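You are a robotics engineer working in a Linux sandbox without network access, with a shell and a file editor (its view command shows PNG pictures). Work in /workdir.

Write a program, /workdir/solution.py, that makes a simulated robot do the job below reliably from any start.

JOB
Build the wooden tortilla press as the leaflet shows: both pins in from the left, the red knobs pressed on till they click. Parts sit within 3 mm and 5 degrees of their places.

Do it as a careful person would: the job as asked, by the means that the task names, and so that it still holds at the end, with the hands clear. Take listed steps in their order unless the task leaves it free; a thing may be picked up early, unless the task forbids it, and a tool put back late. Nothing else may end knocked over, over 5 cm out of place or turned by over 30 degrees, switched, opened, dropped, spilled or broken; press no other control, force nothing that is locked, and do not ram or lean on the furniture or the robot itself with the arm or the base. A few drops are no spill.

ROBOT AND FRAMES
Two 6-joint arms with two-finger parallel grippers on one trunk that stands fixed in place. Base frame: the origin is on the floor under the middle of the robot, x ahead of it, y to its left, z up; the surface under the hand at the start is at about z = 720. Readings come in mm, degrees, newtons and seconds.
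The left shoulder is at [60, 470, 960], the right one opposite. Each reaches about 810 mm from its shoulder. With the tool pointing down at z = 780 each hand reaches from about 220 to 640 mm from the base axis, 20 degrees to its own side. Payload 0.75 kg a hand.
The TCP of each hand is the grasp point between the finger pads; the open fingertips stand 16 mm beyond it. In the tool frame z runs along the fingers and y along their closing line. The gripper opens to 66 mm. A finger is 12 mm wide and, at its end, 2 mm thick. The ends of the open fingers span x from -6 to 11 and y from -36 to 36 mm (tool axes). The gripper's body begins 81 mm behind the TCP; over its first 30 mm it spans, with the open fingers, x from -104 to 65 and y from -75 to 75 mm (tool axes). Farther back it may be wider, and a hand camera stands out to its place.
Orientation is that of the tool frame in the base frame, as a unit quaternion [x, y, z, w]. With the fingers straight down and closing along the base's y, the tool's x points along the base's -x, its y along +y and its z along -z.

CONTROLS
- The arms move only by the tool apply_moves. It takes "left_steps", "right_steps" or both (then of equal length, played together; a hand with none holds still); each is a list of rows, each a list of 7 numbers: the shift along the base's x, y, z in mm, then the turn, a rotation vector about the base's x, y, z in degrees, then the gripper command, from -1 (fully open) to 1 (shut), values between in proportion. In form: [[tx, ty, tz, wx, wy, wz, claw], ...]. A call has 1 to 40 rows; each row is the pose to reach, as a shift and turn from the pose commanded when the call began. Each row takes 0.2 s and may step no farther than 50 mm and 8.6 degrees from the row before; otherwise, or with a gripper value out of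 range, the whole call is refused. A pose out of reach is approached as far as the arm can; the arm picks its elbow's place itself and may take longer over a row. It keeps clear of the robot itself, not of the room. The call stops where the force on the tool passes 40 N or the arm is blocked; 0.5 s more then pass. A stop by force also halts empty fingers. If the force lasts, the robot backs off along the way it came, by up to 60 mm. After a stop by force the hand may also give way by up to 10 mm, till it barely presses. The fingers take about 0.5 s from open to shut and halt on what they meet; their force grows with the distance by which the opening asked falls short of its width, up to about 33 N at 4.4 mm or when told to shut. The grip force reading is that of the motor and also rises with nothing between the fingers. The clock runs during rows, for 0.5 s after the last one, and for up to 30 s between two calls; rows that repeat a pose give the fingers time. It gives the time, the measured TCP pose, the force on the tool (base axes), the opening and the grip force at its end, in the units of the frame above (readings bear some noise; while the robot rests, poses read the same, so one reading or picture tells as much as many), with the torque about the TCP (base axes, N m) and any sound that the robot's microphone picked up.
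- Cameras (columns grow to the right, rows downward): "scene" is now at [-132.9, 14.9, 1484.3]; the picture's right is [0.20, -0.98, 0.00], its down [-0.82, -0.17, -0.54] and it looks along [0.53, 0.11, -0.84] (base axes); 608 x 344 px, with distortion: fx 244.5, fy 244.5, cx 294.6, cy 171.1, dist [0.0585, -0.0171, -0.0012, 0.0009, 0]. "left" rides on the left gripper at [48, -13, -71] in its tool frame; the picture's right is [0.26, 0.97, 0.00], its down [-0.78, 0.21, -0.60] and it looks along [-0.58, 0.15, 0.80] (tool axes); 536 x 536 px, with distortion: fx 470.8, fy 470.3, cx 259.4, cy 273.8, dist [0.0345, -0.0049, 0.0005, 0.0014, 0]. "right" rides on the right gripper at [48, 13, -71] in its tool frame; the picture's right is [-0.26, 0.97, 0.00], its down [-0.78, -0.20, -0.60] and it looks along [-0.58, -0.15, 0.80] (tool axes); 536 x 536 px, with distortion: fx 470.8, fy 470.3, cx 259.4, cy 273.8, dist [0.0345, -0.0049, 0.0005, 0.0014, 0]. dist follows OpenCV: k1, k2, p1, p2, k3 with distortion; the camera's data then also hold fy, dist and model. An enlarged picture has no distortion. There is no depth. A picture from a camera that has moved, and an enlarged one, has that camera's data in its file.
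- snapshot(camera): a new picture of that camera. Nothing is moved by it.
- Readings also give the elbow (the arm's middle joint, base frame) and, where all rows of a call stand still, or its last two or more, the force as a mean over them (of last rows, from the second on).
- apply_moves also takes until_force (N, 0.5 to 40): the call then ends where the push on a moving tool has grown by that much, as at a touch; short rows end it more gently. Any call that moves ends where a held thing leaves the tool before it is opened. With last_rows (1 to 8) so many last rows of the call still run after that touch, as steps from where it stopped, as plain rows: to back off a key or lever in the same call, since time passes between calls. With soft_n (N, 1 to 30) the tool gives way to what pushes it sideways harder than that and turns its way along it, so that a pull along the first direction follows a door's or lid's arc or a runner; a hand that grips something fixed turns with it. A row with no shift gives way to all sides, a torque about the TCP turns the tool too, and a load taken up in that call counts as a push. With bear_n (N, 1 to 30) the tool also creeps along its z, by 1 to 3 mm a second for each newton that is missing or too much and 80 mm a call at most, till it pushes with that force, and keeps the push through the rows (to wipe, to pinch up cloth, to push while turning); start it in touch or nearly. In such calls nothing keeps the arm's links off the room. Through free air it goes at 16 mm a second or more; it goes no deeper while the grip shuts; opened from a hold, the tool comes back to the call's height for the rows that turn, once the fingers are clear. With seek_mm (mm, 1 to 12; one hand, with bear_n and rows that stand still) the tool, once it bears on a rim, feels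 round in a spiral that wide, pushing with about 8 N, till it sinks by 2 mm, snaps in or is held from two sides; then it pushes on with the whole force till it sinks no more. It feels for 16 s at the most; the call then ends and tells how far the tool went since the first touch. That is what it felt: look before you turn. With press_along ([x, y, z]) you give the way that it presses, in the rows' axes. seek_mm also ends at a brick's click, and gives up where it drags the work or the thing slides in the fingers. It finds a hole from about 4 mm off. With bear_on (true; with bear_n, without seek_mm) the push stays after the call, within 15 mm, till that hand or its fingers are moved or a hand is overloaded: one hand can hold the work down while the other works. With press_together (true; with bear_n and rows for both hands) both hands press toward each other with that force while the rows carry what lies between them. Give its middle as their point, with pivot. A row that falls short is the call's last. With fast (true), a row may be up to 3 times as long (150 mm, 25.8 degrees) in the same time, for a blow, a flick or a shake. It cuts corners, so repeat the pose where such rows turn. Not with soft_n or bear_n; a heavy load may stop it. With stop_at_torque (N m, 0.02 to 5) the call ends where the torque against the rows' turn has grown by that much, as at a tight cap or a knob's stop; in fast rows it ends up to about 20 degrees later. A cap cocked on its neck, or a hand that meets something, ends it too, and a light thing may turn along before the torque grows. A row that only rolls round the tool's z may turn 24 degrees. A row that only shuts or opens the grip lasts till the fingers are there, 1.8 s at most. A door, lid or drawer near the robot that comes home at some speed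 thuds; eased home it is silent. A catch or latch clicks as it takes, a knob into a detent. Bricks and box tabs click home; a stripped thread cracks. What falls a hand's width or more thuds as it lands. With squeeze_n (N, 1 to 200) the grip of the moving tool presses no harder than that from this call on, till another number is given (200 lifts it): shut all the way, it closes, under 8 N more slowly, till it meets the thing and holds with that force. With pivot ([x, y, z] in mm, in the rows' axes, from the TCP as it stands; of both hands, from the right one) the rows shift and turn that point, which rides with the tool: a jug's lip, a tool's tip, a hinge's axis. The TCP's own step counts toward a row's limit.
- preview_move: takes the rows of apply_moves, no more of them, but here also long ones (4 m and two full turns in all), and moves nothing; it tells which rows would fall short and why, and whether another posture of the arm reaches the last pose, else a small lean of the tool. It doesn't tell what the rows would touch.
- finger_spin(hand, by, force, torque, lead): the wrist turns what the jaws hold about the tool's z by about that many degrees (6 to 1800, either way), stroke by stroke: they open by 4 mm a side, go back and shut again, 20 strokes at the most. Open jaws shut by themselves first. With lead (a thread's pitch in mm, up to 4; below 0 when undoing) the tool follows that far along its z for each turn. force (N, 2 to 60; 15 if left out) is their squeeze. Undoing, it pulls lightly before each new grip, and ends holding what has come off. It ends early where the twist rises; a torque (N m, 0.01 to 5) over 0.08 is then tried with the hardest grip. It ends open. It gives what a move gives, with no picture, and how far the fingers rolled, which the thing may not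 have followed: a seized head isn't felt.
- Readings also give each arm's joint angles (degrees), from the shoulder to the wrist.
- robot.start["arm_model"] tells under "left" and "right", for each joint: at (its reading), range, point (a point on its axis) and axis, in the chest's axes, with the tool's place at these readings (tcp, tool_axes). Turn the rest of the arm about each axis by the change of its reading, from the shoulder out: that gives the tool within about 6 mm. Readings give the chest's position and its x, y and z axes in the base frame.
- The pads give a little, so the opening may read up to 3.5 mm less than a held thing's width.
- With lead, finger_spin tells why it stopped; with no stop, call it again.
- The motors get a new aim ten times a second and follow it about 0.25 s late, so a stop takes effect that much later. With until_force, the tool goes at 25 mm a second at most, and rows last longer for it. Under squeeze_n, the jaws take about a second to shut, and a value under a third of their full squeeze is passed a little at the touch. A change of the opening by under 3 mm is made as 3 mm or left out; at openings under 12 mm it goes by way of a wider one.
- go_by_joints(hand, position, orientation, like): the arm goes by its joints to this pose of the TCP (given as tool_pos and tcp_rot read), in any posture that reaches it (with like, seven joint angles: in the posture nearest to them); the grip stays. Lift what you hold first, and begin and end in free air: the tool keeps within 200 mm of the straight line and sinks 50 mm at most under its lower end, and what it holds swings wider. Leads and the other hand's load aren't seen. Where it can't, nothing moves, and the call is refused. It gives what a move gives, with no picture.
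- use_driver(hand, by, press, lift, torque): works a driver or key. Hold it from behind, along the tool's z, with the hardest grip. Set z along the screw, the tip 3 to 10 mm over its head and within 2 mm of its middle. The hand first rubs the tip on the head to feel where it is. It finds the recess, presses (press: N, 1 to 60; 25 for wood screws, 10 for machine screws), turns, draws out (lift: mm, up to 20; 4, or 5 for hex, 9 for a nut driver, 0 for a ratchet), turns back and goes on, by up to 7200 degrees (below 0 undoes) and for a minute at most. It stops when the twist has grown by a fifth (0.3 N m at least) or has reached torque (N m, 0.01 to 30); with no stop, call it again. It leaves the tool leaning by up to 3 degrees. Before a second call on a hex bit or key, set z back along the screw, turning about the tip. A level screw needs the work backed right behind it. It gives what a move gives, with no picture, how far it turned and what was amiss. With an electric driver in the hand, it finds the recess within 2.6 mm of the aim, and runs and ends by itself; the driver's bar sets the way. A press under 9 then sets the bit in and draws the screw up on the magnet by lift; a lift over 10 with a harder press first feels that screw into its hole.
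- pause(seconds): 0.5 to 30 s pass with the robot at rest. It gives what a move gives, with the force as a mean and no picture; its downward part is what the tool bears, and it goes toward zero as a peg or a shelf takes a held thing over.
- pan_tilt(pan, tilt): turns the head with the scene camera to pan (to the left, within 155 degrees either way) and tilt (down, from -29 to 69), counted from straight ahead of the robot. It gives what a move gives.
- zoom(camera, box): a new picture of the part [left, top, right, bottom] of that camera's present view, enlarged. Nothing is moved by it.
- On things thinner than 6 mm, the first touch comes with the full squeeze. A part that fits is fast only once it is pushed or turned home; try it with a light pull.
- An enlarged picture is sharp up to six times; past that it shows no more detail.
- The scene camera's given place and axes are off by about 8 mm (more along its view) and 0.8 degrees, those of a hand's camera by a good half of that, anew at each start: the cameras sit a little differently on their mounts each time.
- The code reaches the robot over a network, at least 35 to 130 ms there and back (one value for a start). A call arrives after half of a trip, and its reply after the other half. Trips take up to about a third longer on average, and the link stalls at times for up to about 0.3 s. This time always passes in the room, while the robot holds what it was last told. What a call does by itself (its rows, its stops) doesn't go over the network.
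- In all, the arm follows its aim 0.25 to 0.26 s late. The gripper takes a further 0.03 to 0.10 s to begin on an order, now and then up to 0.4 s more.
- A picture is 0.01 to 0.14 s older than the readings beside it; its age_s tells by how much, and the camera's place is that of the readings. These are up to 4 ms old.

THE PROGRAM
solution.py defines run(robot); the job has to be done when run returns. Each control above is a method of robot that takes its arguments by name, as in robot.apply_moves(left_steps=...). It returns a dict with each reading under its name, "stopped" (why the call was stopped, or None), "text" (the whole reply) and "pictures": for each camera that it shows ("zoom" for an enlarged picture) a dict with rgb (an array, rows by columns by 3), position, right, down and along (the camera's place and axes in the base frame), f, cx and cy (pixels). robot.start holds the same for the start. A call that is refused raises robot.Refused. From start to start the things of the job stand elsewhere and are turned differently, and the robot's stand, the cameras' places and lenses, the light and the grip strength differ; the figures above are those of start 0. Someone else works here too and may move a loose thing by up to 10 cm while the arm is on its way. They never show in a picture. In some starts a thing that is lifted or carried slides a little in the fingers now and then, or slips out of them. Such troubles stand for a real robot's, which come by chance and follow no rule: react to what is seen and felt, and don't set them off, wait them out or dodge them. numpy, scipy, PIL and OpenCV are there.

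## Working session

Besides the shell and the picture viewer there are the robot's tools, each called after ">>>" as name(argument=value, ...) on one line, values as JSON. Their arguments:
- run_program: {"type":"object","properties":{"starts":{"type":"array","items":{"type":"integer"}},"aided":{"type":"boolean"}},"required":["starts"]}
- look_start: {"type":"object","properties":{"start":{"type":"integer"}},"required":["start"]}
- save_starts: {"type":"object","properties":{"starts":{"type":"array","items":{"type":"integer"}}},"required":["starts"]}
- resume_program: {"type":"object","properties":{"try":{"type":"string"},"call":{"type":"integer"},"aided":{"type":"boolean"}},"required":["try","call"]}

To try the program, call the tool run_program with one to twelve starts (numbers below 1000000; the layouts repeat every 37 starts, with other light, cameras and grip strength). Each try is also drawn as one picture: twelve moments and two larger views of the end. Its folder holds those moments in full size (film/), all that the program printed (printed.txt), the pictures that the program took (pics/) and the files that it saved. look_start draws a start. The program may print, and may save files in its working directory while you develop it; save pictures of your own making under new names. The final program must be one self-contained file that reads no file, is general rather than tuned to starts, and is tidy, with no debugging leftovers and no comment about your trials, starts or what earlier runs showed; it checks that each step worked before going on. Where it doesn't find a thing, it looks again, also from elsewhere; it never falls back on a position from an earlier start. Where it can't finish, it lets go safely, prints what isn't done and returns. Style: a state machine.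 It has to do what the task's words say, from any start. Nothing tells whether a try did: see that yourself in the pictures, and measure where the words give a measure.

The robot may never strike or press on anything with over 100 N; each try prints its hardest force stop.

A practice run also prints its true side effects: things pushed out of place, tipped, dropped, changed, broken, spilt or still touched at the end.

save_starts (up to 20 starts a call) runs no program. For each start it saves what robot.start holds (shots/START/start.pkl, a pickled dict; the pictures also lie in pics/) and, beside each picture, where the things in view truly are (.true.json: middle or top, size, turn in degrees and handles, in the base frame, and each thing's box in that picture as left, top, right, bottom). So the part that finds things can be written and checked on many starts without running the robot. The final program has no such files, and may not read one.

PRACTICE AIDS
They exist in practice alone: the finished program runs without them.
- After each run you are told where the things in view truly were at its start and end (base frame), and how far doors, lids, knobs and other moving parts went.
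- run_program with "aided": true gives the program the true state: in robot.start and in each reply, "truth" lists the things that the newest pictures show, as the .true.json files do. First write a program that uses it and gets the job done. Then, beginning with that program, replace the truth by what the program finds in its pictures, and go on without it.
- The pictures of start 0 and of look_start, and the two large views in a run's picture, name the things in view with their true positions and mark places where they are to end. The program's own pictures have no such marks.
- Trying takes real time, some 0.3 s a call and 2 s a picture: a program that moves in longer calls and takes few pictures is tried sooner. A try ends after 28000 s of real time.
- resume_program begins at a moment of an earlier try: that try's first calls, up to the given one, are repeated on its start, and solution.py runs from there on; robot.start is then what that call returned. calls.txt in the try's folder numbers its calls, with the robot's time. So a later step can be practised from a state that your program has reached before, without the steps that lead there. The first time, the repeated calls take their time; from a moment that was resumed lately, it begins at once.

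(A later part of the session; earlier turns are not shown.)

```bash
cd /workdir; cat src/c_vision.py
```

```text
# ------------------------------------------------------------------------------------------------ pictures

def picture_pose(picture):
    T = np.eye(4)
    T[:3, :3] = Rotation.from_matrix(np.array([picture[key] for key in ("right", "down", "along")], float).T).as_matrix()
    T[:3, 3] = picture["position"]
    return T


def band(value, low, high, soft):
    return np.clip(np.minimum(value - low, high - value) / soft + 0.5, 0, 1)


class View:
    """An undistorted picture; `pose` is the best estimate of where its camera stood."""

    def __init__(self, picture, camera):
        self.camera, self.pose = camera, picture_pose(picture)
        self.rgb = np.asarray(picture["rgb"], np.uint8)
        self.focus, self.centre = picture["f"], np.array([picture["cx"], picture["cy"]])
        self.size = np.array(self.rgb.shape[1::-1])
        self.tone = cv2.GaussianBlur(np.sqrt(self.rgb.astype(np.float32) / 255 + 0.02), (0, 0), 0.7)
        self.maps = {}

    def project(self, points):
        local = carry(inv(self.pose), points)
        return local[..., :2] / np.maximum(local[..., 2:], 1.0) * self.focus + self.centre

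    def inside(self, pixels, border=4):
        return np.all((pixels > border) & (pixels < self.size - 1 - border), axis=-1)

    def normals(self, points, tangents):
        along = self.project(points + 0.1 * tangents) - self.project(points)
        return unit(along[:, ::-1] * (-1, 1))

    def scale(self, point):
        """Pixels to the mm at a point."""
        return self.focus / max(carry(inv(self.pose), point)[2], 20.0)

    def slopes(self, points, normals):
        """How far the points' pixels move along their normals for each part of a twist of the points."""
        local = carry(inv(self.pose), points)
        push = np.c_[normals, -np.sum(normals * local[:, :2], axis=1) / local[:, 2]] * (self.focus / local[:, 2:])
        push = push @ self.pose[:3, :3].T
        return np.hstack([push, np.cross(points, push)])

    def edges(self, pixels, normals, ridges, reach):
        """How far along each normal the best edge or drawn line lies, and how much it is to be trusted."""
        steps = np.arange(-np.ceil(reach) - 2, np.ceil(reach) + 2.01, 0.5)
        profile = 0
        for aside in (-1.5, 0, 1.5):
            at = pixels[:, None] + steps[:, None] * normals[:, None] + aside * (normals[:, ::-1] * (1, -1))[:, None]
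            profile = profile + cv2.remap(self.tone, at.astype(np.float32), None, cv2.INTER_LINEAR, borderMode=cv2.BORDER_REPLICATE) / 3
        strength = length(profile[:, 4:-2] - profile[:, 2:-4])
        strength[ridges] = (profile[ridges, 6:] + profile[ridges, :-6] - 2 * profile[ridges, 3:-3]).mean(axis=2).clip(min=0)
        steps = steps[4:-4]
        before, here, after = strength[:, :-2], strength[:, 1:-1], strength[:, 2:]
        merit = np.sqrt(here) * (here >= before) * (here >= after) * np.exp(-0.5 * (steps / reach) ** 2)
        rows, best = np.arange(len(pixels)), merit.argmax(axis=1)
        before, here, after = before[rows, best], here[rows, best], after[rows, best]
        offsets = steps[best] + np.clip(0.25 * (before - after) / np.minimum(before - 2 * here + after, -1e-9), -0.5, 0.5)
        return offsets, (merit[rows, best] > 0) * here**4 / (here**4 + 0.014**4)

    def outlines(self, pixels, normals, shrink):
        """Between 0 and 1: whether an edge of the right direction passes within a few pixels of the shrunk picture."""
        level = int(np.clip(np.round(-2 * np.log2(shrink)), 0, 5))
        shrink = 2 ** (-level / 2)
        if level not in self.maps:
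            tone = cv2.GaussianBlur(cv2.resize(self.tone, None, fx=shrink, fy=shrink, interpolation=cv2.INTER_AREA), (0, 0), 1.0)
            gx, gy = cv2.Sobel(tone, -1, 1, 0) / 8, cv2.Sobel(tone, -1, 0, 1) / 8
            xx, xy, yy = (gx * gx).sum(axis=2), (gx * gy).sum(axis=2), (gy * gy).sum(axis=2)
            self.maps[level] = np.array([
                cv2.GaussianBlur(((xx * np.cos(a) ** 2 + xy * np.sin(2 * a) + yy * np.sin(a) ** 2) / (xx + yy + 1e-4)) ** 4, (0, 0), 1.0)
                for a in np.arange(12) * np.pi / 12], np.float32)
        table = self.maps[level]
        turn = np.rint(np.arctan2(normals[..., 1], normals[..., 0]) * 12 / np.pi).astype(int) % 12
        column, row = np.moveaxis(((pixels + 0.5) * shrink).astype(int), -1, 0)
        return table[turn, row.clip(0, table.shape[1] - 1), column.clip(0, table.shape[2] - 1)]

    def colours(self, pixels, colour):
        """Between 0 and 1: whether the pixels have the named colour."""
        if colour not in self.maps:
            hue, saturation, value = cv2.split(cv2.cvtColor(cv2.GaussianBlur(self.rgb.astype(np.float32) / 255, (0, 0), 1.0), cv2.COLOR_RGB2HSV))
            hue = (hue + 180) % 360 - 180
            self.maps[colour] = {
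                "brown": lambda: band(hue, 9, 30, 6) * band(saturation, 0.36, 2, 0.1) * band(value, 0.12, 2, 0.06),
                "maroon": lambda: band(hue, -25, 13, 6) * band(saturation, 0.33, 2, 0.1) * band(value, 0.06, 0.8, 0.06),
                "red": lambda: band(hue, -20, 12, 6) * band(saturation, 0.5, 2, 0.1) * band(value, 0.25, 2, 0.1),
                "pale": lambda: band(hue, 27, 65, 6) * band(saturation, 0.12, 2, 0.06),
                "green": lambda: band(hue, 85, 160, 10) * band(saturation, 0.3, 2, 0.1),
                "black": lambda: band(value, -1, 0.3, 0.1)}[colour]()
        column, row = np.moveaxis((pixels + 0.5).astype(int), -1, 0)
        return self.maps[colour][row.clip(0, self.size[1] - 1), column.clip(0, self.size[0] - 1)]

    def align(self, points, normals, doubt):
        """The small rigid motion, within the covariance `doubt` about their middle, that lays the samples best on edges."""
        middle, every = points.mean(axis=0), max(1, len(points) // 220)
        points, normals = points[::every], normals[::every]
        slopes = self.slopes(points, normals) @ twist_map(pose(middle))
        metric, prior, random = slopes.T @ slopes / len(points), np.linalg.inv(doubt), np.random.default_rng(0)
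        count = int(np.clip(40 * np.sqrt(np.linalg.det(np.eye(6) + doubt @ metric / 4)), 200, 12000))
        guesses = np.vstack([np.zeros(6), random.multivariate_normal(np.zeros(6), 1.7 * doubt, count)])
        for shrink, scatter in ((0.35 if count > 3000 else 0.5, 3.5), (0.5, 2.0), (0.7, 1.2), (1.0, 0.7), (1.0, 0.7)):
            merit = -0.002 * np.sum(guesses @ prior * guesses, axis=1)
            for part in np.array_split(np.arange(len(guesses)), len(guesses) // 1000 + 1):
                pixels = self.project(points + guesses[part, None, :3] + np.cross(guesses[part, None, 3:] * DEGREE, points - middle))
                merit[part] += np.mean(self.inside(pixels, 0) * (self.outlines(pixels, normals, shrink) - 0.15), axis=1)
            best = guesses[np.argsort(-merit)[:max(6, len(guesses) // 60)]]
            near = np.linalg.inv(prior + metric / scatter**2 * 3)
            guesses = np.vstack([best, best.repeat(40, axis=0) + random.multivariate_normal(np.zeros(6), (near + near.T) / 2, 40 * len(best))])
        return pose(middle + best[0, :3], best[0, 3:]) @ pose(-middle)


# ------------------------------------------------------------------------------------------------ what is believed

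def spread(shift, turn):
    """Standard deviations of a pose, each of the two parts given as one number or three."""
    return np.r_[np.broadcast_to(shift, 3), np.broadcast_to(turn, 3)].astype(float)


class Body:
    """A frame that rides on a parent frame, with a shape or without. Its six errors are in its own axes."""

    errors = 6

    def __init__(self, kind=None, parent=None, local=np.eye(4)):
        self.kind, self.parent, self.local, self.slot = kind, parent, local, None
        self.known = True

    @property
    def pose(self):
        return self.local if self.parent is None else self.parent.pose @ self.local

    @property
    def at(self):
        return self.pose[:3, 3]

    def motion(self, size):
        """The twist that each of the filter's errors gives this frame."""
        G = np.zeros((6, size)) if self.parent is None else self.parent.motion(size)
        if self.slot is not None:
            G[:, self.slot] = twist_map(self.pose)
        return G

    def nudge(self, by):
        self.local = self.local @ pose(by[:3], by[3:])

    @property
    def middle(self):
        return carry(self.pose, SHAPES[self.kind].middle)

    @property
    def root(self):
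        return self if self.parent is None else self.parent.root

    def rides_on(self, other):
        return self is other or (self.parent is not None and self.parent.rides_on(other))


class Linkage(Body):
    """The tool's pose by an arm's joints, whose errors are the joints' offsets, their sag and the shoulder's place."""

    errors = 12
    SPREAD = np.array([1.5, 1.5, 1.5, 1.8, 1.8, 1.8, 0.8, 0.8, 0.8, 2, 2, 2])

    def __init__(self, side):
        super().__init__()
        self.side, self.local, self.q, self.cached = side, np.zeros(12), np.zeros(6), (None, None)

    def solve(self, q):
        """The true tool pose at these readings, and its twist for each error."""
        frames, axes, tool = links(self.side, q)
        loads = np.cross(tool[:3, 3] - frames[:, :3, 3], -Z)
        bends = np.zeros((6, 9))
        bends[:, :6] = np.eye(6)
        bends[[1, 2, 4], [6, 7, 8]] = np.sum(loads * axes, axis=1)[[1, 2, 4]] / (500, 300, 150)
        frames, axes, tool = links(self.side, q + bends @ self.local[:9])
        twists = np.vstack([np.cross(frames[:, :3, 3], axes).T, axes.T]) * DEGREE
        return shifted(tool, self.local[9:]), np.hstack([twists @ bends, np.eye(6, 3)])

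    def solved(self):
        key = self.q.tobytes() + self.local.tobytes()
        if key != self.cached[0]:
            self.cached = (key, self.solve(self.q))
        return self.cached[1]

    @property
    def pose(self):
        return self.solved()[0]

    def motion(self, size):
        G = np.zeros((6, size))
        G[:, self.slot] = self.solved()[1]
        return G

    def nudge(self, by):
        self.local = self.local + by


class Belief:
    """A Kalman filter over the errors of all bodies, updated with the edges found in pictures."""

    def __init__(self):
        self.bodies, self.cov = [], np.zeros((0, 0))

    def add(self, body, deviations=None):
        self.bodies.append(body)
        if deviations is not None:
            body.slot = slice(len(self.cov), len(self.cov) + body.errors)
            self.cov = np.pad(self.cov, (0, body.errors))
            self.loosen(body, deviations)
        return body

    def loosen(self, body, deviations, frame=None):
        """Adds to the doubt about a body, in its own axes or in those of a frame."""
        root = np.diag(deviations) if frame is None else np.linalg.solve(twist_map(body.pose), twist_map(frame) * deviations)
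        self.cov[body.slot, body.slot] += root @ root.T

    def fade(self, body, share, deviations):
        """Keeps only a share of what is known about an error that wanders about zero."""
        body.local = blend(np.eye(4), body.local, share)
        self.cov[body.slot] *= share
        self.cov[:, body.slot] *= share
        self.loosen(body, deviations * np.sqrt(1 - share**2))

    def put(self, body, parent, T, deviations, frame=None):
        """Starts afresh with a body, at the pose T and riding on the parent."""
        body.parent, body.local, body.known = parent, inv(parent.pose) @ T, True
        self.cov[body.slot], self.cov[:, body.slot] = 0, 0
        self.loosen(body, deviations, frame)

    def save(self):
        return [(body.parent, body.local, body.known) for body in self.bodies], self.cov.copy()

    def restore(self, saved):
        for body, state in zip(self.bodies, saved[0]):
            body.parent, body.local, body.known = state
        self.cov = saved[1].copy()

    def doubt(self, body, other, point):
        """Covariance of the shift (mm) of a point of a body, and of its turn (degrees), against another body."""
        G = np.linalg.solve(twist_map(pose(point)), body.motion(len(self.cov)) - other.motion(len(self.cov)))
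        return G @ self.cov @ G.T

    def solids(self, without=()):
        return [body for body in self.bodies if body.kind and body.known and body not in without]

    def hidden(self, view, points):
        """Which points other bodies hide in a view. The robot's parts are modelled roughly and get a margin."""
        hidden = np.zeros(len(points), bool)
        for body in self.solids():
            back = inv(body.pose)
            margin = {"finger": 1.0, "knuckle": 1.5, "left": 3.0, "right": 3.0, "forearm": 5.0}.get(body.kind, 0.0)
            eye = carry(back, view.pose[:3, 3])
            if not margin or SHAPES[body.kind].gap(eye[None]) > margin:
                hidden |= SHAPES[body.kind].hides(eye, carry(back, points), margin)
        return hidden

    def visible(self, view, bodies):
        """For each body the indices of the edge samples that the view should show."""
        facing = {}
        for body in bodies:
            if body.kind == "finger" and body.parent is not view.camera.parent:
                continue
            points, chosen = SHAPES[body.kind].contour(carry(inv(body.pose), view.pose[:3, 3]))
            points = carry(body.pose, points)
            chosen = np.flatnonzero(chosen & view.inside(view.project(points)) & (carry(inv(view.pose), points)[:, 2] > 30))
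            facing[body] = (chosen, points[chosen])
        if not facing:
            return {}
        hidden = self.hidden(view, np.vstack([points for _, points in facing.values()]))
        hidden = dict(zip(facing, np.split(hidden, np.cumsum([len(chosen) for chosen, _ in facing.values()])[:-1])))
        shown = {body: chosen if body.kind == "finger" else chosen[~hidden[body]] for body, (chosen, _) in facing.items()}
        return {body: chosen for body, chosen in shown.items() if len(chosen) >= 6}

    @staticmethod
    def samples(view, body, chosen):
        shape, T = SHAPES[body.kind], body.pose
        points = carry(T, shape.contour(carry(inv(T), view.pose[:3, 3]))[0][chosen])
        return points, view.project(points), view.normals(points, shape.tangents[chosen] @ T[:3, :3].T)

    def rough_alignment(self, view, shown):
        """A coarse match of the whole picture; what rides in a hand or is much in doubt is matched by itself."""
        groups, motions = {}, {}
        for body in shown:
            leader = body
            while leader.parent is not None and (leader.slot is None or np.diag(self.cov)[leader.slot].max() < 2):
                leader = leader.parent
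            if body.kind != "finger":
                groups.setdefault(leader, []).append(body)
        for group in groups.values():
            points, _, normals = map(np.vstack, zip(*(self.samples(view, body, shown[body]) for body in group)))
            doubt = self.doubt(max(group, key=lambda body: len(shown[body])), view.camera, points.mean(axis=0))
            motions.update(dict.fromkeys(group, view.align(points, normals, doubt + np.diag(spread(0.6, 0.2) ** 2))))
        return motions

    def evidence(self, view, body, chosen, reach, motion=None):
        """The information that a view holds on a body's twist against the camera, and the share of edges found."""
        points, pixels, normals = self.samples(view, body, chosen)
        shape, middle = SHAPES[body.kind], points.mean(axis=0)
        start = pixels if motion is None else view.project(carry(motion, points))
        offsets, trust = view.edges(start, normals, shape.ridges[chosen], reach)
        scale = view.scale(middle)
        noise = np.hypot(0.6, 0.15 * scale)
        weights = trust / (1 + (offsets / max(reach / 3, noise)) ** 2) ** 2 * min(1.0, shape.step * scale / 4) / noise**2
        slopes = view.slopes(points, normals)
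        information = slopes.T @ (slopes * weights[:, None])
        pull = slopes.T @ (weights * (offsets + np.sum((start - pixels) * normals, axis=1)))
        # However many samples there are, the model and the lens allow only so much precision.
        floor = twist_map(pose(middle)) * spread(0.12, 0.12 / DEGREE / max(length(points - middle).mean(), 5))
        temper = np.linalg.inv(np.eye(6) + information @ floor @ floor.T)
        return temper @ information, temper @ pull, np.mean(trust * (np.abs(offsets) < 1.2 * noise + 0.4))

    def fit(self, views, bodies, rough=True):
        """Fits all errors to the views. Gives, for each view and body, the count of samples and the share found."""
        size = len(self.cov)
        prior, moved = np.linalg.inv(self.cov), np.zeros(size)
        motions, shown, found = {view: {} for view in views}, {}, {}
        for turn, reach in enumerate((4, 5, 4, 3, 2.5, 2, 2)):
            information, pull, found = prior.copy(), -prior @ moved, {}
            for view in views:
                view.pose = view.camera.pose
                if turn in (0, 1, 4):
                    shown[view] = self.visible(view, bodies)
                if turn == 0 and rough:
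                    motions[view] = self.rough_alignment(view, shown[view])
                for body, chosen in shown[view].items():
                    local, drive, share = self.evidence(view, body, chosen, reach, motions[view].get(body) if turn == 0 else None)
                    G = body.motion(size) - view.camera.motion(size)
                    information += G.T @ local @ G
                    pull += G.T @ drive
                    found[view, body] = (len(chosen), share)
            step = np.linalg.solve(information, pull)
            moved += step
            for body in self.bodies:
                if body.slot is not None:
                    body.nudge(step[body.slot])
        cov = np.linalg.inv(information)
        self.cov = (cov + cov.T) / 2
        for view in views:
            view.pose = view.camera.pose
        return found
```

```bash
cd /workdir; cat src/d_search.py src/f_bench.py
```

```text
# ------------------------------------------------------------------------------------------------ searching for a thing

def grid(low, high, step):
    lines = [np.linspace(a, b, int(round((b - a) / step)) + 1) for a, b in zip(low, high)]
    return np.stack(np.meshgrid(*lines, indexing="ij"), axis=-1).reshape(-1, len(low))


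PATCHES = {
    "block": {"brown": grid((-12, -7, 4), (12, 7, 40), 12)},
    "post": {"brown": grid((-12, -11, 4), (12, 11, 76), 18)},
    "bar": {"maroon": grid((-47, -11, 0), (47, 11, 0), 11)},
    "lid": {"pale": grid((-88, -76, 12), (58, 76, 12), 36)},
    "lever": {"pale": grid((-108, -6, 0), (40, 6, 0), 12), "green": grid((56, -6, 0), (108, 6, 0), 12)},
    "base": {"pale": grid((-110, -75, -4), (110, 75, -4), 40), "red": grid((-120, -52, -13.6), (-120, 52, -13.6), 13)},
    "pin": {"black": grid((-5, 3, -5), (5, 11, 5), 5)},
    "knob": {"red": grid((-5, -15, -5), (5, -4, 5), 5)},
    "finger": {"black": grid((-1, 3, -20), (7, 3, 10), 5)}}


class Search:
    """Rates guesses at a body's pose by the edges and colours in some views; what others hide counts for nothing."""

    CELL = 4

    def __init__(self, belief, views, without, coarse):
        self.views, self.coarse = views, coarse
        self.depths = {view: self.depth_map(belief, view, without) for view in views}

    def depth_map(self, belief, view, without):
        columns, rows = (np.arange(self.CELL / 2, size + self.CELL, self.CELL) for size in view.size)
        pixels = np.stack(np.meshgrid(columns, rows), axis=-1)
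        rays = unit(np.c_[(pixels.reshape(-1, 2) - view.centre) / view.focus, np.ones(len(rows) * len(columns))])
        depth = np.full(len(rays), np.inf)
        for body in belief.solids(without):
            if body.kind != "board":
                camera = inv(body.pose) @ view.pose
                depth = np.minimum(depth, SHAPES[body.kind].cast(camera[:3, 3], rays @ camera[:3, :3].T))
        return cv2.erode(depth.reshape(len(rows), len(columns)).astype(np.float32), np.ones((2, 2)))

    def shows(self, view, points):
        pixels = view.project(points)
        column, row = np.moveaxis((pixels.clip(0, view.size - 1) / self.CELL).astype(int), -1, 0)
        return pixels, view.inside(pixels) & (length(points - view.pose[:3, 3]) < self.depths[view][row, column] + 8)

    def tinted(self, kind, points):
        """Which points could lie inside a thing of this kind, by their colour in the views that show them."""
        support, doubt = np.zeros(len(points)), np.zeros(len(points))
        for view in self.views:
            pixels, shown = self.shows(view, points)
            match = np.max([view.colours(pixels + aside, colour) for colour in PATCHES[kind] for aside in grid((-4, -4), (4, 4), 4)], axis=0)
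            support, doubt = support + shown * match, doubt + shown * (1 - match)
        return (support > 0.5) & (doubt < 0.5 * support)

    def rate(self, kind, T, shifts):
        """For the pose T moved by each shift: the evidence for it, and how many views' worth of it is in sight."""
        shape, merit, seen = SHAPES[kind], np.zeros(len(shifts)), np.zeros(len(shifts))
        cells = np.floor((shifts - shifts.min(axis=0)) / 60)
        for cell in np.unique(cells, axis=0):
            group = np.flatnonzero((cells == cell).all(axis=1))
            middle = shifts[group].mean(axis=0)
            here, aside = shifted(T, middle), (shifts[group] - middle)[:, None]
            for view in self.views:
                eye = carry(inv(here), view.pose[:3, 3])
                points, chosen = shape.contour(eye)
                chosen = np.flatnonzero(chosen)
                chosen = chosen[::max(1, len(chosen) // 90)]
                chosen = chosen[~shape.hides(eye, points[chosen])]
                points = carry(here, points[chosen])
                normals = view.normals(points, shape.tangents[chosen] @ here[:3, :3].T)
                pixels, shown = self.shows(view, points + aside)
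                outline = view.outlines(pixels, normals, 1.5 / (self.coarse * view.scale(points.mean(axis=0))))
                merit[group] += np.mean(shown * (outline - 0.25), axis=1)
                seen[group] += shown.mean(axis=1)
                for colour, patch in PATCHES[kind].items():
                    pixels, shown = self.shows(view, carry(here, patch) + aside)
                    merit[group] += np.mean(shown * (view.colours(pixels, colour) - 0.7), axis=1) / len(PATCHES[kind])
        return merit, seen


# ------------------------------------------------------------------------------------------------ the things on the table

def turns_about(axis, count):
    return [pose(turn=axis * 360 * k / count) for k in range(count)]


# The rotations that leave a part looking the same, and the directions in a part that can point up when it rests.
SYMMETRIES = {"block": turns_about(Z, 2), "post": turns_about(Z, 2), "lid": [pose()], "lever": turns_about(X, 2), "base": [pose()],
              "bar": [A @ B for A in turns_about(Z, 2) for B in turns_about(X, 2)], "pin": turns_about(Y, 24), "knob": turns_about(Y, 24)}
UPWARD = {"block": [Z, X, Y, -Z], "post": [Z, X, Y, -Z], "lid": [Z], "lever": [Z, Y], "bar": [Z, Y], "base": [Z],
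          "pin": [unit(Z + Y / 14), -Y], "knob": [Z, Y, -Y]}


def resting_poses(kind, up, step):
    """A part at rest on z = 0 with its middle over the origin, in all headings that look different."""
    shape, axis = SHAPES[kind], np.cross(up, Z)
    T = pose(turn=(unit(axis) if axis.any() else X) * np.arccos(up[2]) / DEGREE)
    T[:3, 3] = -np.r_[carry(T, shape.middle)[:2], carry(T, shape.skin)[:, 2].min()]
    period = 360 / sum(np.allclose(carry(S, up), up) for S in SYMMETRIES[kind])
    return [pose(turn=heading * Z) @ T for heading in np.linspace(0, period, int(np.ceil(period / step)), endpoint=False)]


def mismatch(kind, A, B):
    """The distance between the middles of a part at two poses, and the least angle between them."""
    middle = SHAPES[kind].middle
    angles = [np.arccos(np.clip((np.trace((inv(A) @ B @ S)[:3, :3]) - 1) / 2, -1, 1)) for S in SYMMETRIES[kind]]
    if kind in ("pin", "knob"):
        angles = [np.arccos(np.clip(A[:3, 1] @ B[:3, 1], -1, 1))]
    return length(carry(A, middle) - carry(B, middle)), min(angles) / DEGREE


def resting_base(along, tipping=(-145, -112)):
    """The pose of the base, in the board's axes, when its middle is drawn out to `along`.

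    It rides on the near brackets with its far edge on the board, and tips on the way till its near edge is on the table.
    """
    if along > -1.2:
        return pose((along, 0, BASE_THICKNESS))
    tilts = -(BRACKET_HEIGHT + BOARD_THICKNESS) / max(-11 - along, 100), BRACKET_HEIGHT / max(241 + along, 100)
    tilt = np.interp(along, tipping, tilts)
    return pose((along, 0, BRACKET_HEIGHT - (along + 126) * tilt), tilt / DEGREE * Y) @ pose(BASE_THICKNESS * Z)


class Bench:
    """The board, the base and the loose parts, and the search for them."""

    def __init__(self, rig):
        self.belief = belief = rig.belief
        self.rig, self.room = rig, rig.room
        self.board = belief.add(Body("board", rig.room, pose((560, 0, TABLE_Z + BOARD_THICKNESS))), spread((45, 45, 3), (0.2, 0.2, 2)))
        self.base = belief.add(Body("base", self.board, pose(BASE_THICKNESS * Z)), spread((0.8, 0.8, 0.1), (0.05, 0.05, 0.4)))
        self.scenery = [belief.add(Body(kind, self.board)) for kind in ("leaflet", "shirt")]
        self.parts = [belief.add(Body(kind, self.board), spread(1, 1)) for kind, places in STOCK.items() for _ in places or [None]]
        for part in self.parts:
            part.known = False

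    @property
    def things(self):
        return [body for body in (self.board, self.base, *self.parts) if body.known]

    @property
    def base_ends(self):
        """The middles of the base's near and far lower edge, in the board's axes."""
        return carry(self.base.local, [(-120, 0, -BASE_THICKNESS), (120, 0, -BASE_THICKNESS)])

    @property
    def along(self):
        return self.base_ends[:, 0].mean()

    @property
    def base_is_home(self):
        return self.along > -2.5 and self.base_ends[:, 2].max() < 2.5

    def floors(self, spots):
        """The points over these spots on which a thing could rest."""
        origins, depth = np.c_[spots, np.full(len(spots), TABLE_Z + 200)], np.full(len(spots), 205.0)
        for body in self.things:
            if body.root is self.room:
                back = inv(body.pose)
                depth = np.minimum(depth, SHAPES[body.kind].cast(carry(back, origins), -back[:3, 2]))
        return origins - np.outer(depth, Z)

    def guesses(self, kind, search, centre, radius):
        """Poses in which a part could rest near a point, the most likely first."""
        step, found = 1.6 * search.coarse, []
        spots = self.floors(grid(centre[:2] - radius, centre[:2] + radius, step))
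        inner = list(PATCHES[kind].values())[0].mean(axis=0)
        for up in UPWARD[kind]:
            poses = resting_poses(kind, up, step / SHAPES[kind].size / DEGREE)
            for T in poses:
                if T is poses[0] or length(inner - SHAPES[kind].middle) > 12:
                    shifts = spots[search.tinted(kind, spots + carry(T, inner))]
                if len(shifts):
                    merit = search.rate(kind, T, shifts)[0]
                    found += [(merit[i], shifted(T, shifts[i])) for i in np.argsort(-merit)[:4]]
        return [T for merit, T in sorted(found, key=lambda guess: -guess[0]) if merit > 0.05]

    def overlaps(self, body, T):
        shape = SHAPES[body.kind]
        core = carry(T, (shape.skin + shape.middle) / 2)
        return any(SHAPES[other.kind].gap(carry(inv(other.pose), core)) < 0 for other in self.things if other not in (self.board, body))

    def choose(self, body, views, guesses, parent, least):
        """Tries guesses (pose, deviations, their frame) and keeps the best one whose merit for each view is at least `least`."""
        belief, judge = self.belief, Search(self.belief, views, [body], 1.2)
        saved, best = belief.save(), (0.0, None)
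        for T, deviations, frame in guesses:
            belief.put(body, parent, T, deviations, frame)
            counts = np.array(list(belief.fit(views, [body]).values())).reshape(-1, 2)
            merit, seen = (value[0] for value in judge.rate(body.kind, body.pose, np.zeros((1, 3))))
            merit += (counts[:, 0] @ counts[:, 1] / max(counts[:, 0].sum(), 1) - 0.6) * seen
            if merit > max(best[0], least * seen) and seen > 0.3 and not self.overlaps(body, body.pose):
                best = (merit, belief.save())
            belief.restore(saved)
        belief.restore(best[1] or saved)
        for view in views:
            view.pose = view.camera.pose
        return best[1] is not None

    def find_in_stock(self, part, views):
        places = [self.board.pose @ pose(place) for place in STOCK[part.kind]]
        guesses = [(T, spread((0.8, 0.8, 0.3), (0.6, 0.6, 1.5)), T) for T in places if not self.overlaps(part, T)]
        return bool(guesses) and self.choose(part, views, guesses, self.board, 0.45)

    def find(self, part, views, centre, radius):
        """Searches the views for a part that is not known at present, and tells whether it was found."""
        shape = SHAPES[part.kind]
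        coarse, tilt, guesses = max(3.0, shape.size / 14), 4 if part.kind == "bar" else 1.5, []
        for T in self.guesses(part.kind, Search(self.belief, views, (), coarse), centre, radius):
            new = all(distance > 3 * coarse or angle > 25 for distance, angle in (mismatch(part.kind, T, other) for other, _, _ in guesses))
            if new and not self.overlaps(part, T):
                guesses.append((T, spread((coarse, coarse, 0.6 * tilt), (tilt, tilt, 6)), pose(carry(T, shape.middle))))
            if len(guesses) == 7:
                break
        return self.choose(part, views, guesses, self.board, 0.4)

    def base_guesses(self, views):
        """Poses for the base along the whole track on which it is drawn out, the most likely first."""
        search = Search(self.belief, views, [body for body in self.things if body.rides_on(self.base)], 5.0)
        asides, guesses = grid((0, -36, 0), (0, 36, 0), 6), []
        track = [*(resting_base(along, (-110, -109)) for along in range(-240, -110, 6)),
                 *(resting_base(along, (-146, -145)) for along in range(-144, 1, 6))]
        for rest, yaw in itertools.product(track, range(-12, 13, 3)):
            T = self.board.pose @ rest @ pose(turn=yaw * Z)
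            merit = search.rate("base", T, asides)[0]
            guesses.append((merit.max(), shifted(T, asides[merit.argmax()])))
        return [T for _, T in sorted(guesses, key=lambda guess: -guess[0])]

    def fit_base(self, views, guesses, least):
        """Fits the base from guesses (pose, deviations). Gives the shares of the best fit if it shows enough of its edges."""
        saved, best = self.belief.save(), (least, None, None)
        for T, deviations in guesses:
            self.belief.put(self.base, self.board, T, deviations)
            shares = self.rig.look(views, self.things)
            if shares.get(self.base, 0) > best[0]:
                best = (shares[self.base] + 0.03, shares, self.belief.save())
            self.belief.restore(saved)
        self.belief.restore(best[2] or saved)
        return best[1]

    def find_base(self, views):
        """Searches the views for the base, first near where it was. Gives the shares of the fit."""
        near = [(self.base.pose, scale * spread((1, 1.3, 0.3), (0.4, 0.3, 0.5))) for scale in (0.5, 3, 8)]
        shares = (self.fit_base(views, near, 0.6)
                  or self.fit_base(views, [(T, spread((4, 4, 2), (1, 2.5, 2))) for T in self.base_guesses(views)[:4]], 0.72))
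        if not shares:
            raise Trouble("the base is not to be seen")
        return shares

    def find_in_hand(self, arm, views):
        """Searches the views for a part that has slid or swung in the fingers."""
        part, pads = arm.held, arm.pose @ pose(8 * Z)
        guesses = [(pads @ pose(slide * Z, swing * Y) @ inv(pads) @ part.pose, spread((4, 0.5, 4), (1, 7, 1)), pads)
                   for slide in (0, 10) for swing in (0, 16, -16, 34, -34)]
        return self.choose(part, views, guesses, arm.tool, 0.3)
```

```bash
cd /workdir; cat src/e_robot.py
```

```text
# ------------------------------------------------------------------------------------------------ clearance

MARGINS = {"knuckle": 3, "left": 7, "right": 7, "forearm": 10, "leaflet": 15, "shirt": 10, "platform": 2}


class Cluster:
    """Several posed shapes as one set of points and solids, for measuring clearances. Rough models get a margin."""

    def __init__(self, pieces):
        solids = [np.c_[normals @ T[:3, :3].T, -bounds - MARGINS.get(kind, 0) - normals @ T[:3, :3].T @ T[:3, 3]]
                  for kind, T in pieces for normals, bounds, *_ in SHAPES[kind].solids]
        planes = np.array([np.resize(solid, (max(map(len, solids)), 4)) for solid in solids], np.float32)
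        self.normals, self.offsets = planes[..., :3].transpose(1, 0, 2), planes[..., 3].T[..., None]
        self.points = np.vstack([carry(T, SHAPES[kind].skin) for kind, T in pieces]).astype(np.float32)
        self.margins = np.concatenate([np.full(len(SHAPES[kind].skin), MARGINS.get(kind, 0), np.float32) for kind, _ in pieces])
        self.low, self.high = self.points.min(axis=0) - 45, self.points.max(axis=0) + 45

    def distance(self, other, T):
        points = carry(T, other.points).astype(np.float32)
        close = np.all((points > self.low) & (points < self.high), axis=1)
        if not close.any():
            return 30.0
        points, margins = points[close], other.margins[close]
        middle, half = (points.max(axis=0) + points.min(axis=0)) / 2, np.ptp(points, axis=0) / 2
        near = (self.normals @ middle - np.abs(self.normals) @ half + self.offsets[..., 0]).max(axis=0) < 40
        gaps = (self.normals[:, near] @ points.T + self.offsets[:, near]).max(axis=0) - margins
        return float(gaps.min(initial=30.0))

    def clearance(self, other, T):
        """The gap, up to 30 mm, to another cluster that stands at the pose T."""
        return min(self.distance(other, T), other.distance(self, inv(T)))


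# ------------------------------------------------------------------------------------------------ the robot

class Trouble(Exception):
    """A step has gone wrong in a way that a fresh look and another attempt may mend."""


WANDER = spread(0.8, 0.3)
PARK = {name: shifted(pointing(0, 0), (330, 470 * side, 990)) for name, side in SIDES.items()}


def reported_pose(reply, name):
    T = pose(reply[name + "_tool_pos"])
    T[:3, :3] = Rotation.from_quat(reply[name + "_tcp_rot"]).as_matrix()
    return T


def jaw_poses(gap):
    return [pose(gap / 2 * Y), np.diag([1.0, -1, 1, 1]) @ pose(gap / 2 * Y)]


def hand_pieces(name, gap):
    return [(name, np.eye(4)), *((kind, T) for kind in ("finger", "knuckle") for T in jaw_poses(gap))]


@functools.cache
def empty_hand(name, gap):
    return Cluster(hand_pieces(name, gap))


class Arm:
    """One arm: where it truly is, and the commands that bring its soft, sticky joints to given angles."""

    # For each joint: by how much the command must usually lead it to move it down or up, and its N m for each degree.
    LEAD = np.array([[-0.17, 0.15], [-2.3, -0.2], [-0.65, 0.2], [-0.2, 0.15], [-0.35, 0.15], [-0.15, 0.15]])
    LEAD_RANGE = np.array([[1.0], [2.6], [1.9], [1.6], [1.6], [1.6]])
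    STIFFNESS = np.array([3.25, 3.25, 3.4, 1.2, 1.2, 0.5])

    def __init__(self, name, belief, start):
        self.name, self.side, self.belief = name, SIDES[name], belief
        self.linkage = belief.add(Linkage(self.side), Linkage.SPREAD)
        self.tool = belief.add(Body(name, self.linkage), WANDER)
        mount = inv(reported_pose(start, name)) @ picture_pose(start["pictures"][name])
        self.camera = belief.add(Body(None, self.tool, mount), spread(3.5, 0.35))
        self.fingers = [belief.add(Body("finger", self.tool)) for _ in range(2)]
        self.knuckles = [belief.add(Body("knuckle", finger)) for finger in self.fingers]
        self.forearm = belief.add(Body("forearm", self.tool))
        self.linkage.q = np.delete(start[name + "_joint angles"], 2)
        self.aim, self.opening, self.held, self.grasp = reported_pose(start, name), WIDE_OPEN, None, None
        self.lead, self.lead_doubt = self.LEAD.copy(), np.zeros((6, 2, 2))
        self.command, self.sense = self.q, np.zeros(6, int)
        self.unsettle(1.0)
        self.read(start)

    @property
    def q(self):
        return self.linkage.q

    @property
    def pose(self):
        return self.tool.pose

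    def read(self, reply):
        """Takes in new readings. The part of the error that the joints do not explain changes as the hand travels."""
        angles, reported = np.delete(reply[self.name + "_joint angles"], 2), reported_pose(reply, self.name)
        rounded, weights = forward(self.side, angles), np.array([0.6, 0.6, 0.6, 0.7, 0.7, 0.7])
        miss = np.r_[reported[:3, 3] - rounded[:3, 3], turn_of(reported @ inv(rounded))] * weights
        J = jacobian(self.side, angles, reported[:3, 3]) * weights[:, None]
        before, self.linkage.q = self.pose, angles + np.linalg.solve(J.T @ J + np.eye(6), J.T @ miss)
        distance, angle = apart(before, self.pose)
        if distance + angle > 0.5:
            self.belief.fade(self.tool, np.exp(-(distance + 3 * angle + 4) / 500), WANDER)
            self.unsettle((distance + 3 * angle) / 400)
        self.gap, self.force = reply[self.name + "_finger_gap"], np.array(reply[self.name + "_contact_force"])
        for finger, T in zip(self.fingers, jaw_poses(self.gap)):
            finger.local = T
        frames, _, tool = links(self.side, self.q)
        self.forearm.local = inv(tool) @ frames[3]

    def pose_at(self, q):
        return self.linkage.solve(q)[0] @ self.tool.local

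    def joints_for(self, T, like=None, rounds=3):
        """The readings at which the tool truly has the pose T, or None."""
        error = inv(forward(self.side, self.q)) @ self.pose
        for turn in range(rounds):
            q = inverse(self.side, T @ inv(error), like)
            if q is None:
                return None
            if turn < rounds - 1:
                error = inv(forward(self.side, q)) @ self.pose_at(q)
        return q if np.all((q > JOINT_LOW + 2) & (q < JOINT_HIGH - 2)) else None

    def strain(self, T):
        """How awkward a tool pose is: near full stretch, near a straight wrist or near a joint's limit."""
        q = self.joints_for(T, rounds=2) if T[2, 2] < 0 and wrist_reach(self.side, T) < 615 else None
        if q is None or q[2] < 31 or q[4] < 14:
            return np.inf
        margins = np.minimum(q - JOINT_LOW, JOINT_HIGH - q)
        if margins.min() < 4.5:
            return np.inf
        return np.sum(np.clip([(66 - q[2]) / 15, (40 - q[4]) / 15, *(25 - margins) / 12], 0, None) ** 2) + (q[3] / 120) ** 2 + (q[5] / 150) ** 2

    def hand(self):
        """The gripper with its load, in the tool's axes."""
        load = [(self.held.kind, self.held.local)] if self.held else []
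        return Cluster(hand_pieces(self.name, max(self.gap, self.opening)) + load)

    def line(self, *poses, step=12.0):
        """Joint angles, one set a row, along straight lines through the poses."""
        path, here = [self.q], self.pose
        for T in poses:
            distance, angle = apart(here, T)
            count = int(max(distance / step, angle * 4 / step)) + 1
            for k in range(1, count + 1):
                path.append(self.joints_for(blend(here, T, k / count), path[-1]))
                if path[-1] is None:
                    raise Trouble(f"the {self.name} arm cannot reach along its line")
            here = T
        return path[1:]

    def swing(self, start, goal, step=32.0):
        """Joint angles, one set a row, of an even swing that starts and ends gently."""
        probes = [forward(self.side, start + share * (goal - start)) for share in np.linspace(0, 1, 7)]
        pace = max(max(distance / step, angle * 5 / step) for distance, angle in map(apart, probes, probes[1:]))
        count = int(7.5 * pace) + 1
        shares = np.arange(1, count + 1) / count
        return [start + (share - np.sin(2 * np.pi * share) / (9 * np.pi)) * (goal - start) for share in shares]

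    def correction(self, T, nose, slack):
        """A short path that brings `nose`, a point in the tool's axes, to its place at the pose T.

        The wrist's joints move in jerks, so they stay where they are unless they are off by more than `slack`.
        """
        goal = self.joints_for(T, self.q)
        if goal is None:
            raise Trouble(f"a pose is out of the {self.name} arm's reach")
        goal[3:] = np.where(np.abs(goal - self.q)[3:] > slack, goal[3:], self.q[3:])
        for _ in range(2):
            point = carry(self.pose_at(goal), nose)
            J = jacobian(self.side, goal, point)[:3, :3]
            goal[:3] += np.linalg.solve(J, carry(T, nose) - point)
        goal[:3] = np.where(np.abs(goal - self.q)[:3] * length(J.T) > 0.3, goal[:3], self.q[:3])
        count = int(apart(self.pose, self.pose_at(goal))[0] / 4) + 1
        return [self.q + (goal - self.q) * (k + 1) / count for k in range(count)]

    def circling(self, nose, way, radius):
        """A path that takes the nose round its present place, across `way`, in a spiral that widens and narrows again."""
        steer = np.linalg.inv(jacobian(self.side, self.q, carry(self.pose, nose))[:3, :3])
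        across = unit(np.cross(way, X if abs(way[0]) < 0.7 else Y))
        return [self.q + np.r_[steer @ carry(pose(turn=way * 36 * k), across) * radius * min(k / 14, 1, (30 - k) / 5), 0, 0, 0]
                for k in range(1, 31)]

    def commands(self, path, nose=FINGERTIP, force=0 * Z):
        """The commanded poses for a path along which the nose exerts a force.

        A joint that moves is led by its friction, after its slack is taken up.
        """
        commands, last, self.sense = [], self.q, np.zeros(6, int)
        torques = force @ jacobian(self.side, self.q, carry(self.pose, nose))[:3] / DEGREE / 1000
        middle, half = self.lead.mean(axis=1) + torques / self.STIFFNESS, (self.lead[:, 1] - self.lead[:, 0]) / 2
        for q in path:
            self.sense = np.where(np.abs(q - last) > 0.005, np.sign(q - last), self.sense).astype(int)
            if not commands:
                commands.append(last + middle + 0.8 * self.sense * half)
            commands.append(q + middle + self.sense * half)
            last = q
        self.command = commands[-1]
        return [forward(self.side, np.clip(q, JOINT_LOW, JOINT_HIGH)) for q in commands]

    def unsettle(self, share):
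        """The joints' leads change with the posture and the load."""
        self.lead_doubt += np.array([0.06, 0.6, 0.4, 0.08, 0.15, 0.05])[:, None, None] ** 2 * min(share, 1) * [[1, 0.5], [0.5, 1]]

    def learn(self):
        """After a move in free air, each joint that moved has stopped where its lead just fails to move it on."""
        for joint in np.flatnonzero(self.sense):
            way, doubt = int(self.sense[joint] > 0), self.lead_doubt[joint]
            gain = doubt[way] / (doubt[way, way] + (0.08, 0.12, 0.14, 0.25, 0.25, 0.25)[joint] ** 2)
            surprise, most = self.command[joint] - self.q[joint] - self.lead[joint, way], (0.5, 1.5, 1.0, 1.2, 1.2, 1.2)[joint]
            self.lead[joint] += gain * np.clip(surprise, -most, most)
            self.lead[joint].sort()
            doubt -= np.outer(gain, doubt[way])
        self.lead = np.clip(self.lead, self.LEAD - self.LEAD_RANGE, self.LEAD + self.LEAD_RANGE)
        self.unsettle(0.01)

    def rows(self, poses):
        claw = float(np.clip(1 - 2 * self.opening / WIDE_OPEN, -1, 1))
        rows = [[*map(float, T[:3, 3] - self.aim[:3, 3]), *map(float, turn_of(T @ inv(self.aim))), claw] for T in poses]
        self.aim = poses[-1]
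        return rows


class Rig:
    """The robot with its belief about the room: moving, looking, and keeping the two in step."""

    def __init__(self, robot):
        self.robot, self.belief = robot, Belief()
        self.room = Body()
        self.eye = self.belief.add(Body(None, self.room), spread(8, 0.6))
        self.platform = self.belief.add(Body("platform", self.room))
        self.arms = [Arm(name, self.belief, robot.start) for name in SIDES]
        self.left, self.right = self.arms
        self.lenses = {name: {key: picture[key] for key in ("f", "cx", "cy", "dist")} | {"size": picture["rgb"].shape[1::-1]}
                       for name, picture in robot.start["pictures"].items()}
        self.heard = ""

    def call(self, name, **arguments):
        reply = getattr(self.robot, name)(**arguments)
        if "left_tool_pos" in reply:
            for arm in self.arms:
                arm.read(reply)
        self.heard += reply["text"]
        return reply

    def anchor(self):
        """Makes the commanded poses known ones, which hold the arms where they are."""
        for arm in self.arms:
            q = np.clip(arm.q + arm.lead.mean(axis=1), JOINT_LOW, JOINT_HIGH)
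            arm.aim, arm.sense = forward(arm.side, q), np.zeros(6, int)
            try:
                self.call("go_by_joints", hand=arm.name, position=arm.aim[:3, 3].tolist(), like=np.insert(q, 2, 0).tolist(),
                          orientation=Rotation.from_matrix(arm.aim[:3, :3]).as_quat().tolist())
            except self.robot.Refused:
                arm.aim = forward(arm.side, arm.q)  # A call that was stopped leaves the command about there.

    def send(self, plans):
        """Plays commanded poses, a list for each arm, in rows that keep to the limits. False if they were cut short."""
        count = max(map(len, plans.values()))
        rows, last = {arm: [] for arm in plans}, {arm: arm.aim for arm in plans}
        for k in range(count):
            goal = {arm: poses[min(k, len(poses) - 1)] for arm, poses in plans.items()}
            parts = 1 + int(max(max(distance / 48, angle / 8.3) for distance, angle in (apart(last[arm], goal[arm]) for arm in plans)))
            for arm in plans:
                rows[arm] += [blend(last[arm], goal[arm], (part + 1) / parts) for part in range(parts)]
            last = goal
        for first in range(0, max(map(len, rows.values())), 40):
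            reply = self.call("apply_moves", **{arm.name + "_steps": arm.rows(rows[arm][first:first + 40]) for arm in plans})
            if reply["stopped"] or "out of reach" in reply["text"]:
                self.anchor()
                return False
        return True

    def move(self, paths, pushes=None):
        """Moves arms along their paths of joint angles. `pushes` gives nose and force for those that are in touch."""
        pushes = pushes or {}
        done = self.send({arm: (poses := arm.commands(path, *pushes.get(arm, ()))) + poses[-1:] for arm, path in paths.items()})
        for arm in paths:
            if done and arm not in pushes:
                arm.learn()
        return done

    def grip(self, arm, opening):
        """Opens or shuts the jaws while the arm holds still."""
        arm.opening = opening
        self.move({arm: [arm.q] * 2})

    def follow(self, arm, *poses, step=12.0):
        """Moves the tool through free air along straight lines."""
        if not self.move({arm: arm.line(*poses, step=step)}):
            raise Trouble(f"the {arm.name} hand met something")

    def settle(self, arm, T, nose=FINGERTIP, tolerance=1.0, way=0 * Z, free=True):
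        """Brings a point of the tool to its place at the pose T; errors along `way` count less. If not free, it may be in touch."""
        if apart(arm.pose, T)[0] > 12:
            self.follow(arm, T)
        for turn in range(9 if free else 3):
            miss, slack = carry(T, nose) - carry(arm.pose, nose), (0.3 + 0.3 * tolerance) * (1 + turn / 3)
            path = arm.correction(T, nose, slack)
            if length(miss - 0.7 * (miss @ way) * way) < tolerance * (1 + turn / 8) and np.all(path[-1][3:] == arm.q[3:]):
                break
            if not self.move({arm: path}, None if free else {arm: ()}):
                raise Trouble(f"the {arm.name} hand met something")

    def press(self, goals, first, most, tolerance=0.8):
        """Brings noses to their places against resistance; `goals` gives each arm's pose, nose and way.

        The force added rises from `first` to `most` newtons as needed. Gives the distance that is still lacking.
        """
        forces = dict.fromkeys(goals, first)
        while True:
            done = self.move({arm: arm.correction(T, nose, 1.5) for arm, (T, nose, _) in goals.items()},
                             {arm: (nose, forces[arm] * way) for arm, (_, nose, way) in goals.items()})
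            lacking = {arm: (carry(T, nose) - carry(arm.pose, nose)) @ way for arm, (T, nose, way) in goals.items()}
            behind = [arm for arm in goals if lacking[arm] > tolerance]
            if not done or not behind or any(forces[arm] >= most for arm in behind):
                return max(lacking.values())
            for arm in behind:
                forces[arm] = min(most, forces[arm] + np.clip(0.8 * lacking[arm], 1, 4))

    def other(self, arm):
        return self.right if arm is self.left else self.left

    def clutter(self, without, more=(), but=None):
        """The solids, less one and less all that ride on the bodies `without`, and further pairs of kind and pose."""
        return Cluster([*((body.kind, body.pose) for body in self.belief.solids([but]) if not any(map(body.rides_on, without))), *more])

    def route(self, arm, goal):
        """A path to the joint angles `goal` that stays clear of everything, over higher ground if need be."""
        hand, clutter, ends, best = arm.hand(), self.clutter([arm.tool]), (arm.q, goal), (-np.inf, None)
        poses = [arm.pose_at(q) for q in ends]
        room = [clutter.clearance(hand, T) for T in poses]
        for lifts in ((0, 0), (40, 0), (0, 40), (40, 40), (90, 40), (40, 90), (90, 90), (160, 160), (240, 240)):
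            stops = [ends[0], *(self.raised(arm, q, T, lift) for q, T, lift in zip(ends, poses, lifts) if lift), ends[1]]
            path = [q for a, b in zip(stops, stops[1:]) for q in arm.swing(a, b)]
            spare = np.inf
            for a, b in zip([arm.q] + path, path):
                for T in (arm.pose_at((a + b) / 2), arm.pose_at(b)):
                    need = min(20, *(gap + 0.15 * apart(T, end)[0] - 1 for gap, end in zip(room, poses)))
                    spare = min(spare, clutter.clearance(hand, T) - need)
                if spare < min(best[0], 0):
                    break
            if spare >= 0:
                return path
            best = max(best, (spare, path), key=lambda option: option[0])
        if best[0] < -15:
            raise Trouble(f"the {arm.name} hand has no clear way")
        return best[1]

    @staticmethod
    def raised(arm, q, T, lift):
        """The joint angles for a pose higher up, drawn toward the shoulder as far as the reach demands."""
        inward = unit((shoulder(arm.side) - T[:3, 3]) * (1, 1, 0))
        for back in range(0, 200, 10):
            above = shifted(T, lift * Z + back * inward)
            if wrist_reach(arm.side, above) < 590 and (joints := arm.joints_for(above, q, 2)) is not None:
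                return joints
        return q

    def travel(self, arm, T):
        """Takes the tool to a pose by a clear route."""
        goal = arm.joints_for(T)
        if goal is None:
            raise Trouble(f"a pose is out of the {arm.name} arm's reach")
        if not self.move({arm: self.route(arm, goal)}):
            raise Trouble(f"the {arm.name} hand met something on its way")

    def park(self, *arms):
        """Takes hands to their places at the sides. One that is hemmed in tries again when the other has gone."""
        for turn, arm in enumerate([*arms, *arms[:-1]]):
            try:
                if apart(arm.pose, PARK[arm.name])[0] > 40:
                    self.travel(arm, PARK[arm.name])
            except Trouble:
                if turn >= len(arms) - 1:
                    raise

    def turn_head(self, pan, tilt):
        self.call("pan_tilt", pan=pan, tilt=tilt)
        picture = self.call("zoom", camera="scene", box=[0, 0, *self.lenses["scene"]["size"]])["pictures"]["zoom"]
        self.belief.put(self.eye, self.room, picture_pose(picture), spread(8, 0.6))

    def shoot(self, arm=None, at=None, width=np.inf):
        """A view of an arm's camera, or of the head's, enlarged till it is about `width` mm high round a point."""
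        name, camera = (arm.name, arm.camera) if arm else ("scene", self.eye)
        lens = self.lenses[name]
        size = np.array(lens["size"], float)
        box, middle = size, size / 2
        if at is not None:
            local = carry(inv(camera.pose), at)
            box = size * np.clip(width * lens["f"] / local[2] / size[1], 1 / 6, 1)
            slope = local[:2] / local[2]
            middle = slope * (1 + lens["dist"][0] * slope @ slope) * lens["f"] + (lens["cx"], lens["cy"])
            middle = np.clip(middle, box / 2, size - box / 2)
        reply = self.call("zoom", camera=name, box=np.r_[middle - box / 2, middle + box / 2].round(1).tolist())
        view = View(reply["pictures"]["zoom"], camera)
        view.pose = camera.pose
        return view

    def look(self, views, bodies):
        """Updates the belief with the views, and gives the share of its edges that each body showed, with all that ride on it.

        Bodies that are not where they should be are left out of the update; those out of sight are not listed.
        """
        saved, shares = self.belief.save(), {}
        bodies = [body for body in bodies if body.known]
        for _ in range(3):
            found = self.belief.fit(views, bodies) if bodies else {}
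            for body in bodies:
                counts = np.array([result for (_, other), result in found.items() if other.rides_on(body)]).reshape(-1, 2)
                if counts[:, 0].sum() >= 15:
                    shares[body] = float(np.average(counts[:, 1], weights=counts[:, 0]))
            missing = [body for body in bodies if shares.get(body, 1) < 0.25]
            if not missing:
                break
            bodies = [body for body in bodies if body not in missing]
            self.belief.restore(saved)
        return shares

    def fit_camera_mount(self, arm, view):
        """Finds how the camera sits on the hand, from the open fingers in its view."""
        search, shifts = Search(self.belief, [view], self.belief.bodies, 1.5), grid((-13.5,) * 3, (13.5,) * 3, 1.5)
        merit = sum(search.rate("finger", finger.pose, shifts)[0] for finger in arm.fingers) - (length(shifts) / 40) ** 2
        saved = self.belief.save()
        arm.camera.local = shifted(arm.camera.local, -shifts[merit.argmax()] @ arm.pose[:3, :3])
        found = self.belief.fit([view], arm.fingers, rough=False)
        if len(found) == 2 and min(share for _, share in found.values()) > 0.5:
            return True
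        self.belief.restore(saved)
        return False

    def vantage(self, arm, at, sight, distance, keep_off=()):
        """A free and easy tool pose from which the camera has a point in the clear part of its view, about along `sight`.

        `keep_off` lists further pairs of kind and pose to stay clear of.
        """
        axis, options = unit(np.array([0, -0.15, 1])), []
        for heading, lean, roll in itertools.product(range(0, 360, 30), (10, 25, 40), range(0, 360, 30)):
            rotation = pointing(heading, lean, roll)
            camera = rotation @ arm.camera.local
            miss = np.arccos(np.clip(camera[:3, :3] @ axis @ unit(np.array(sight, float)), -1, 1)) / DEGREE
            if miss < 40:
                T = shifted(rotation, at - carry(camera, axis * distance))
                options.append((arm.strain(T) + (miss / 12) ** 2 + apart(T, arm.pose)[1] / 90, T))
        hand, clutter = arm.hand(), self.clutter([arm.tool], keep_off)
        for cost, T in sorted(options, key=lambda option: option[0]):
            if cost < np.inf and clutter.clearance(hand, T) > 22:
                return T
        return None
```

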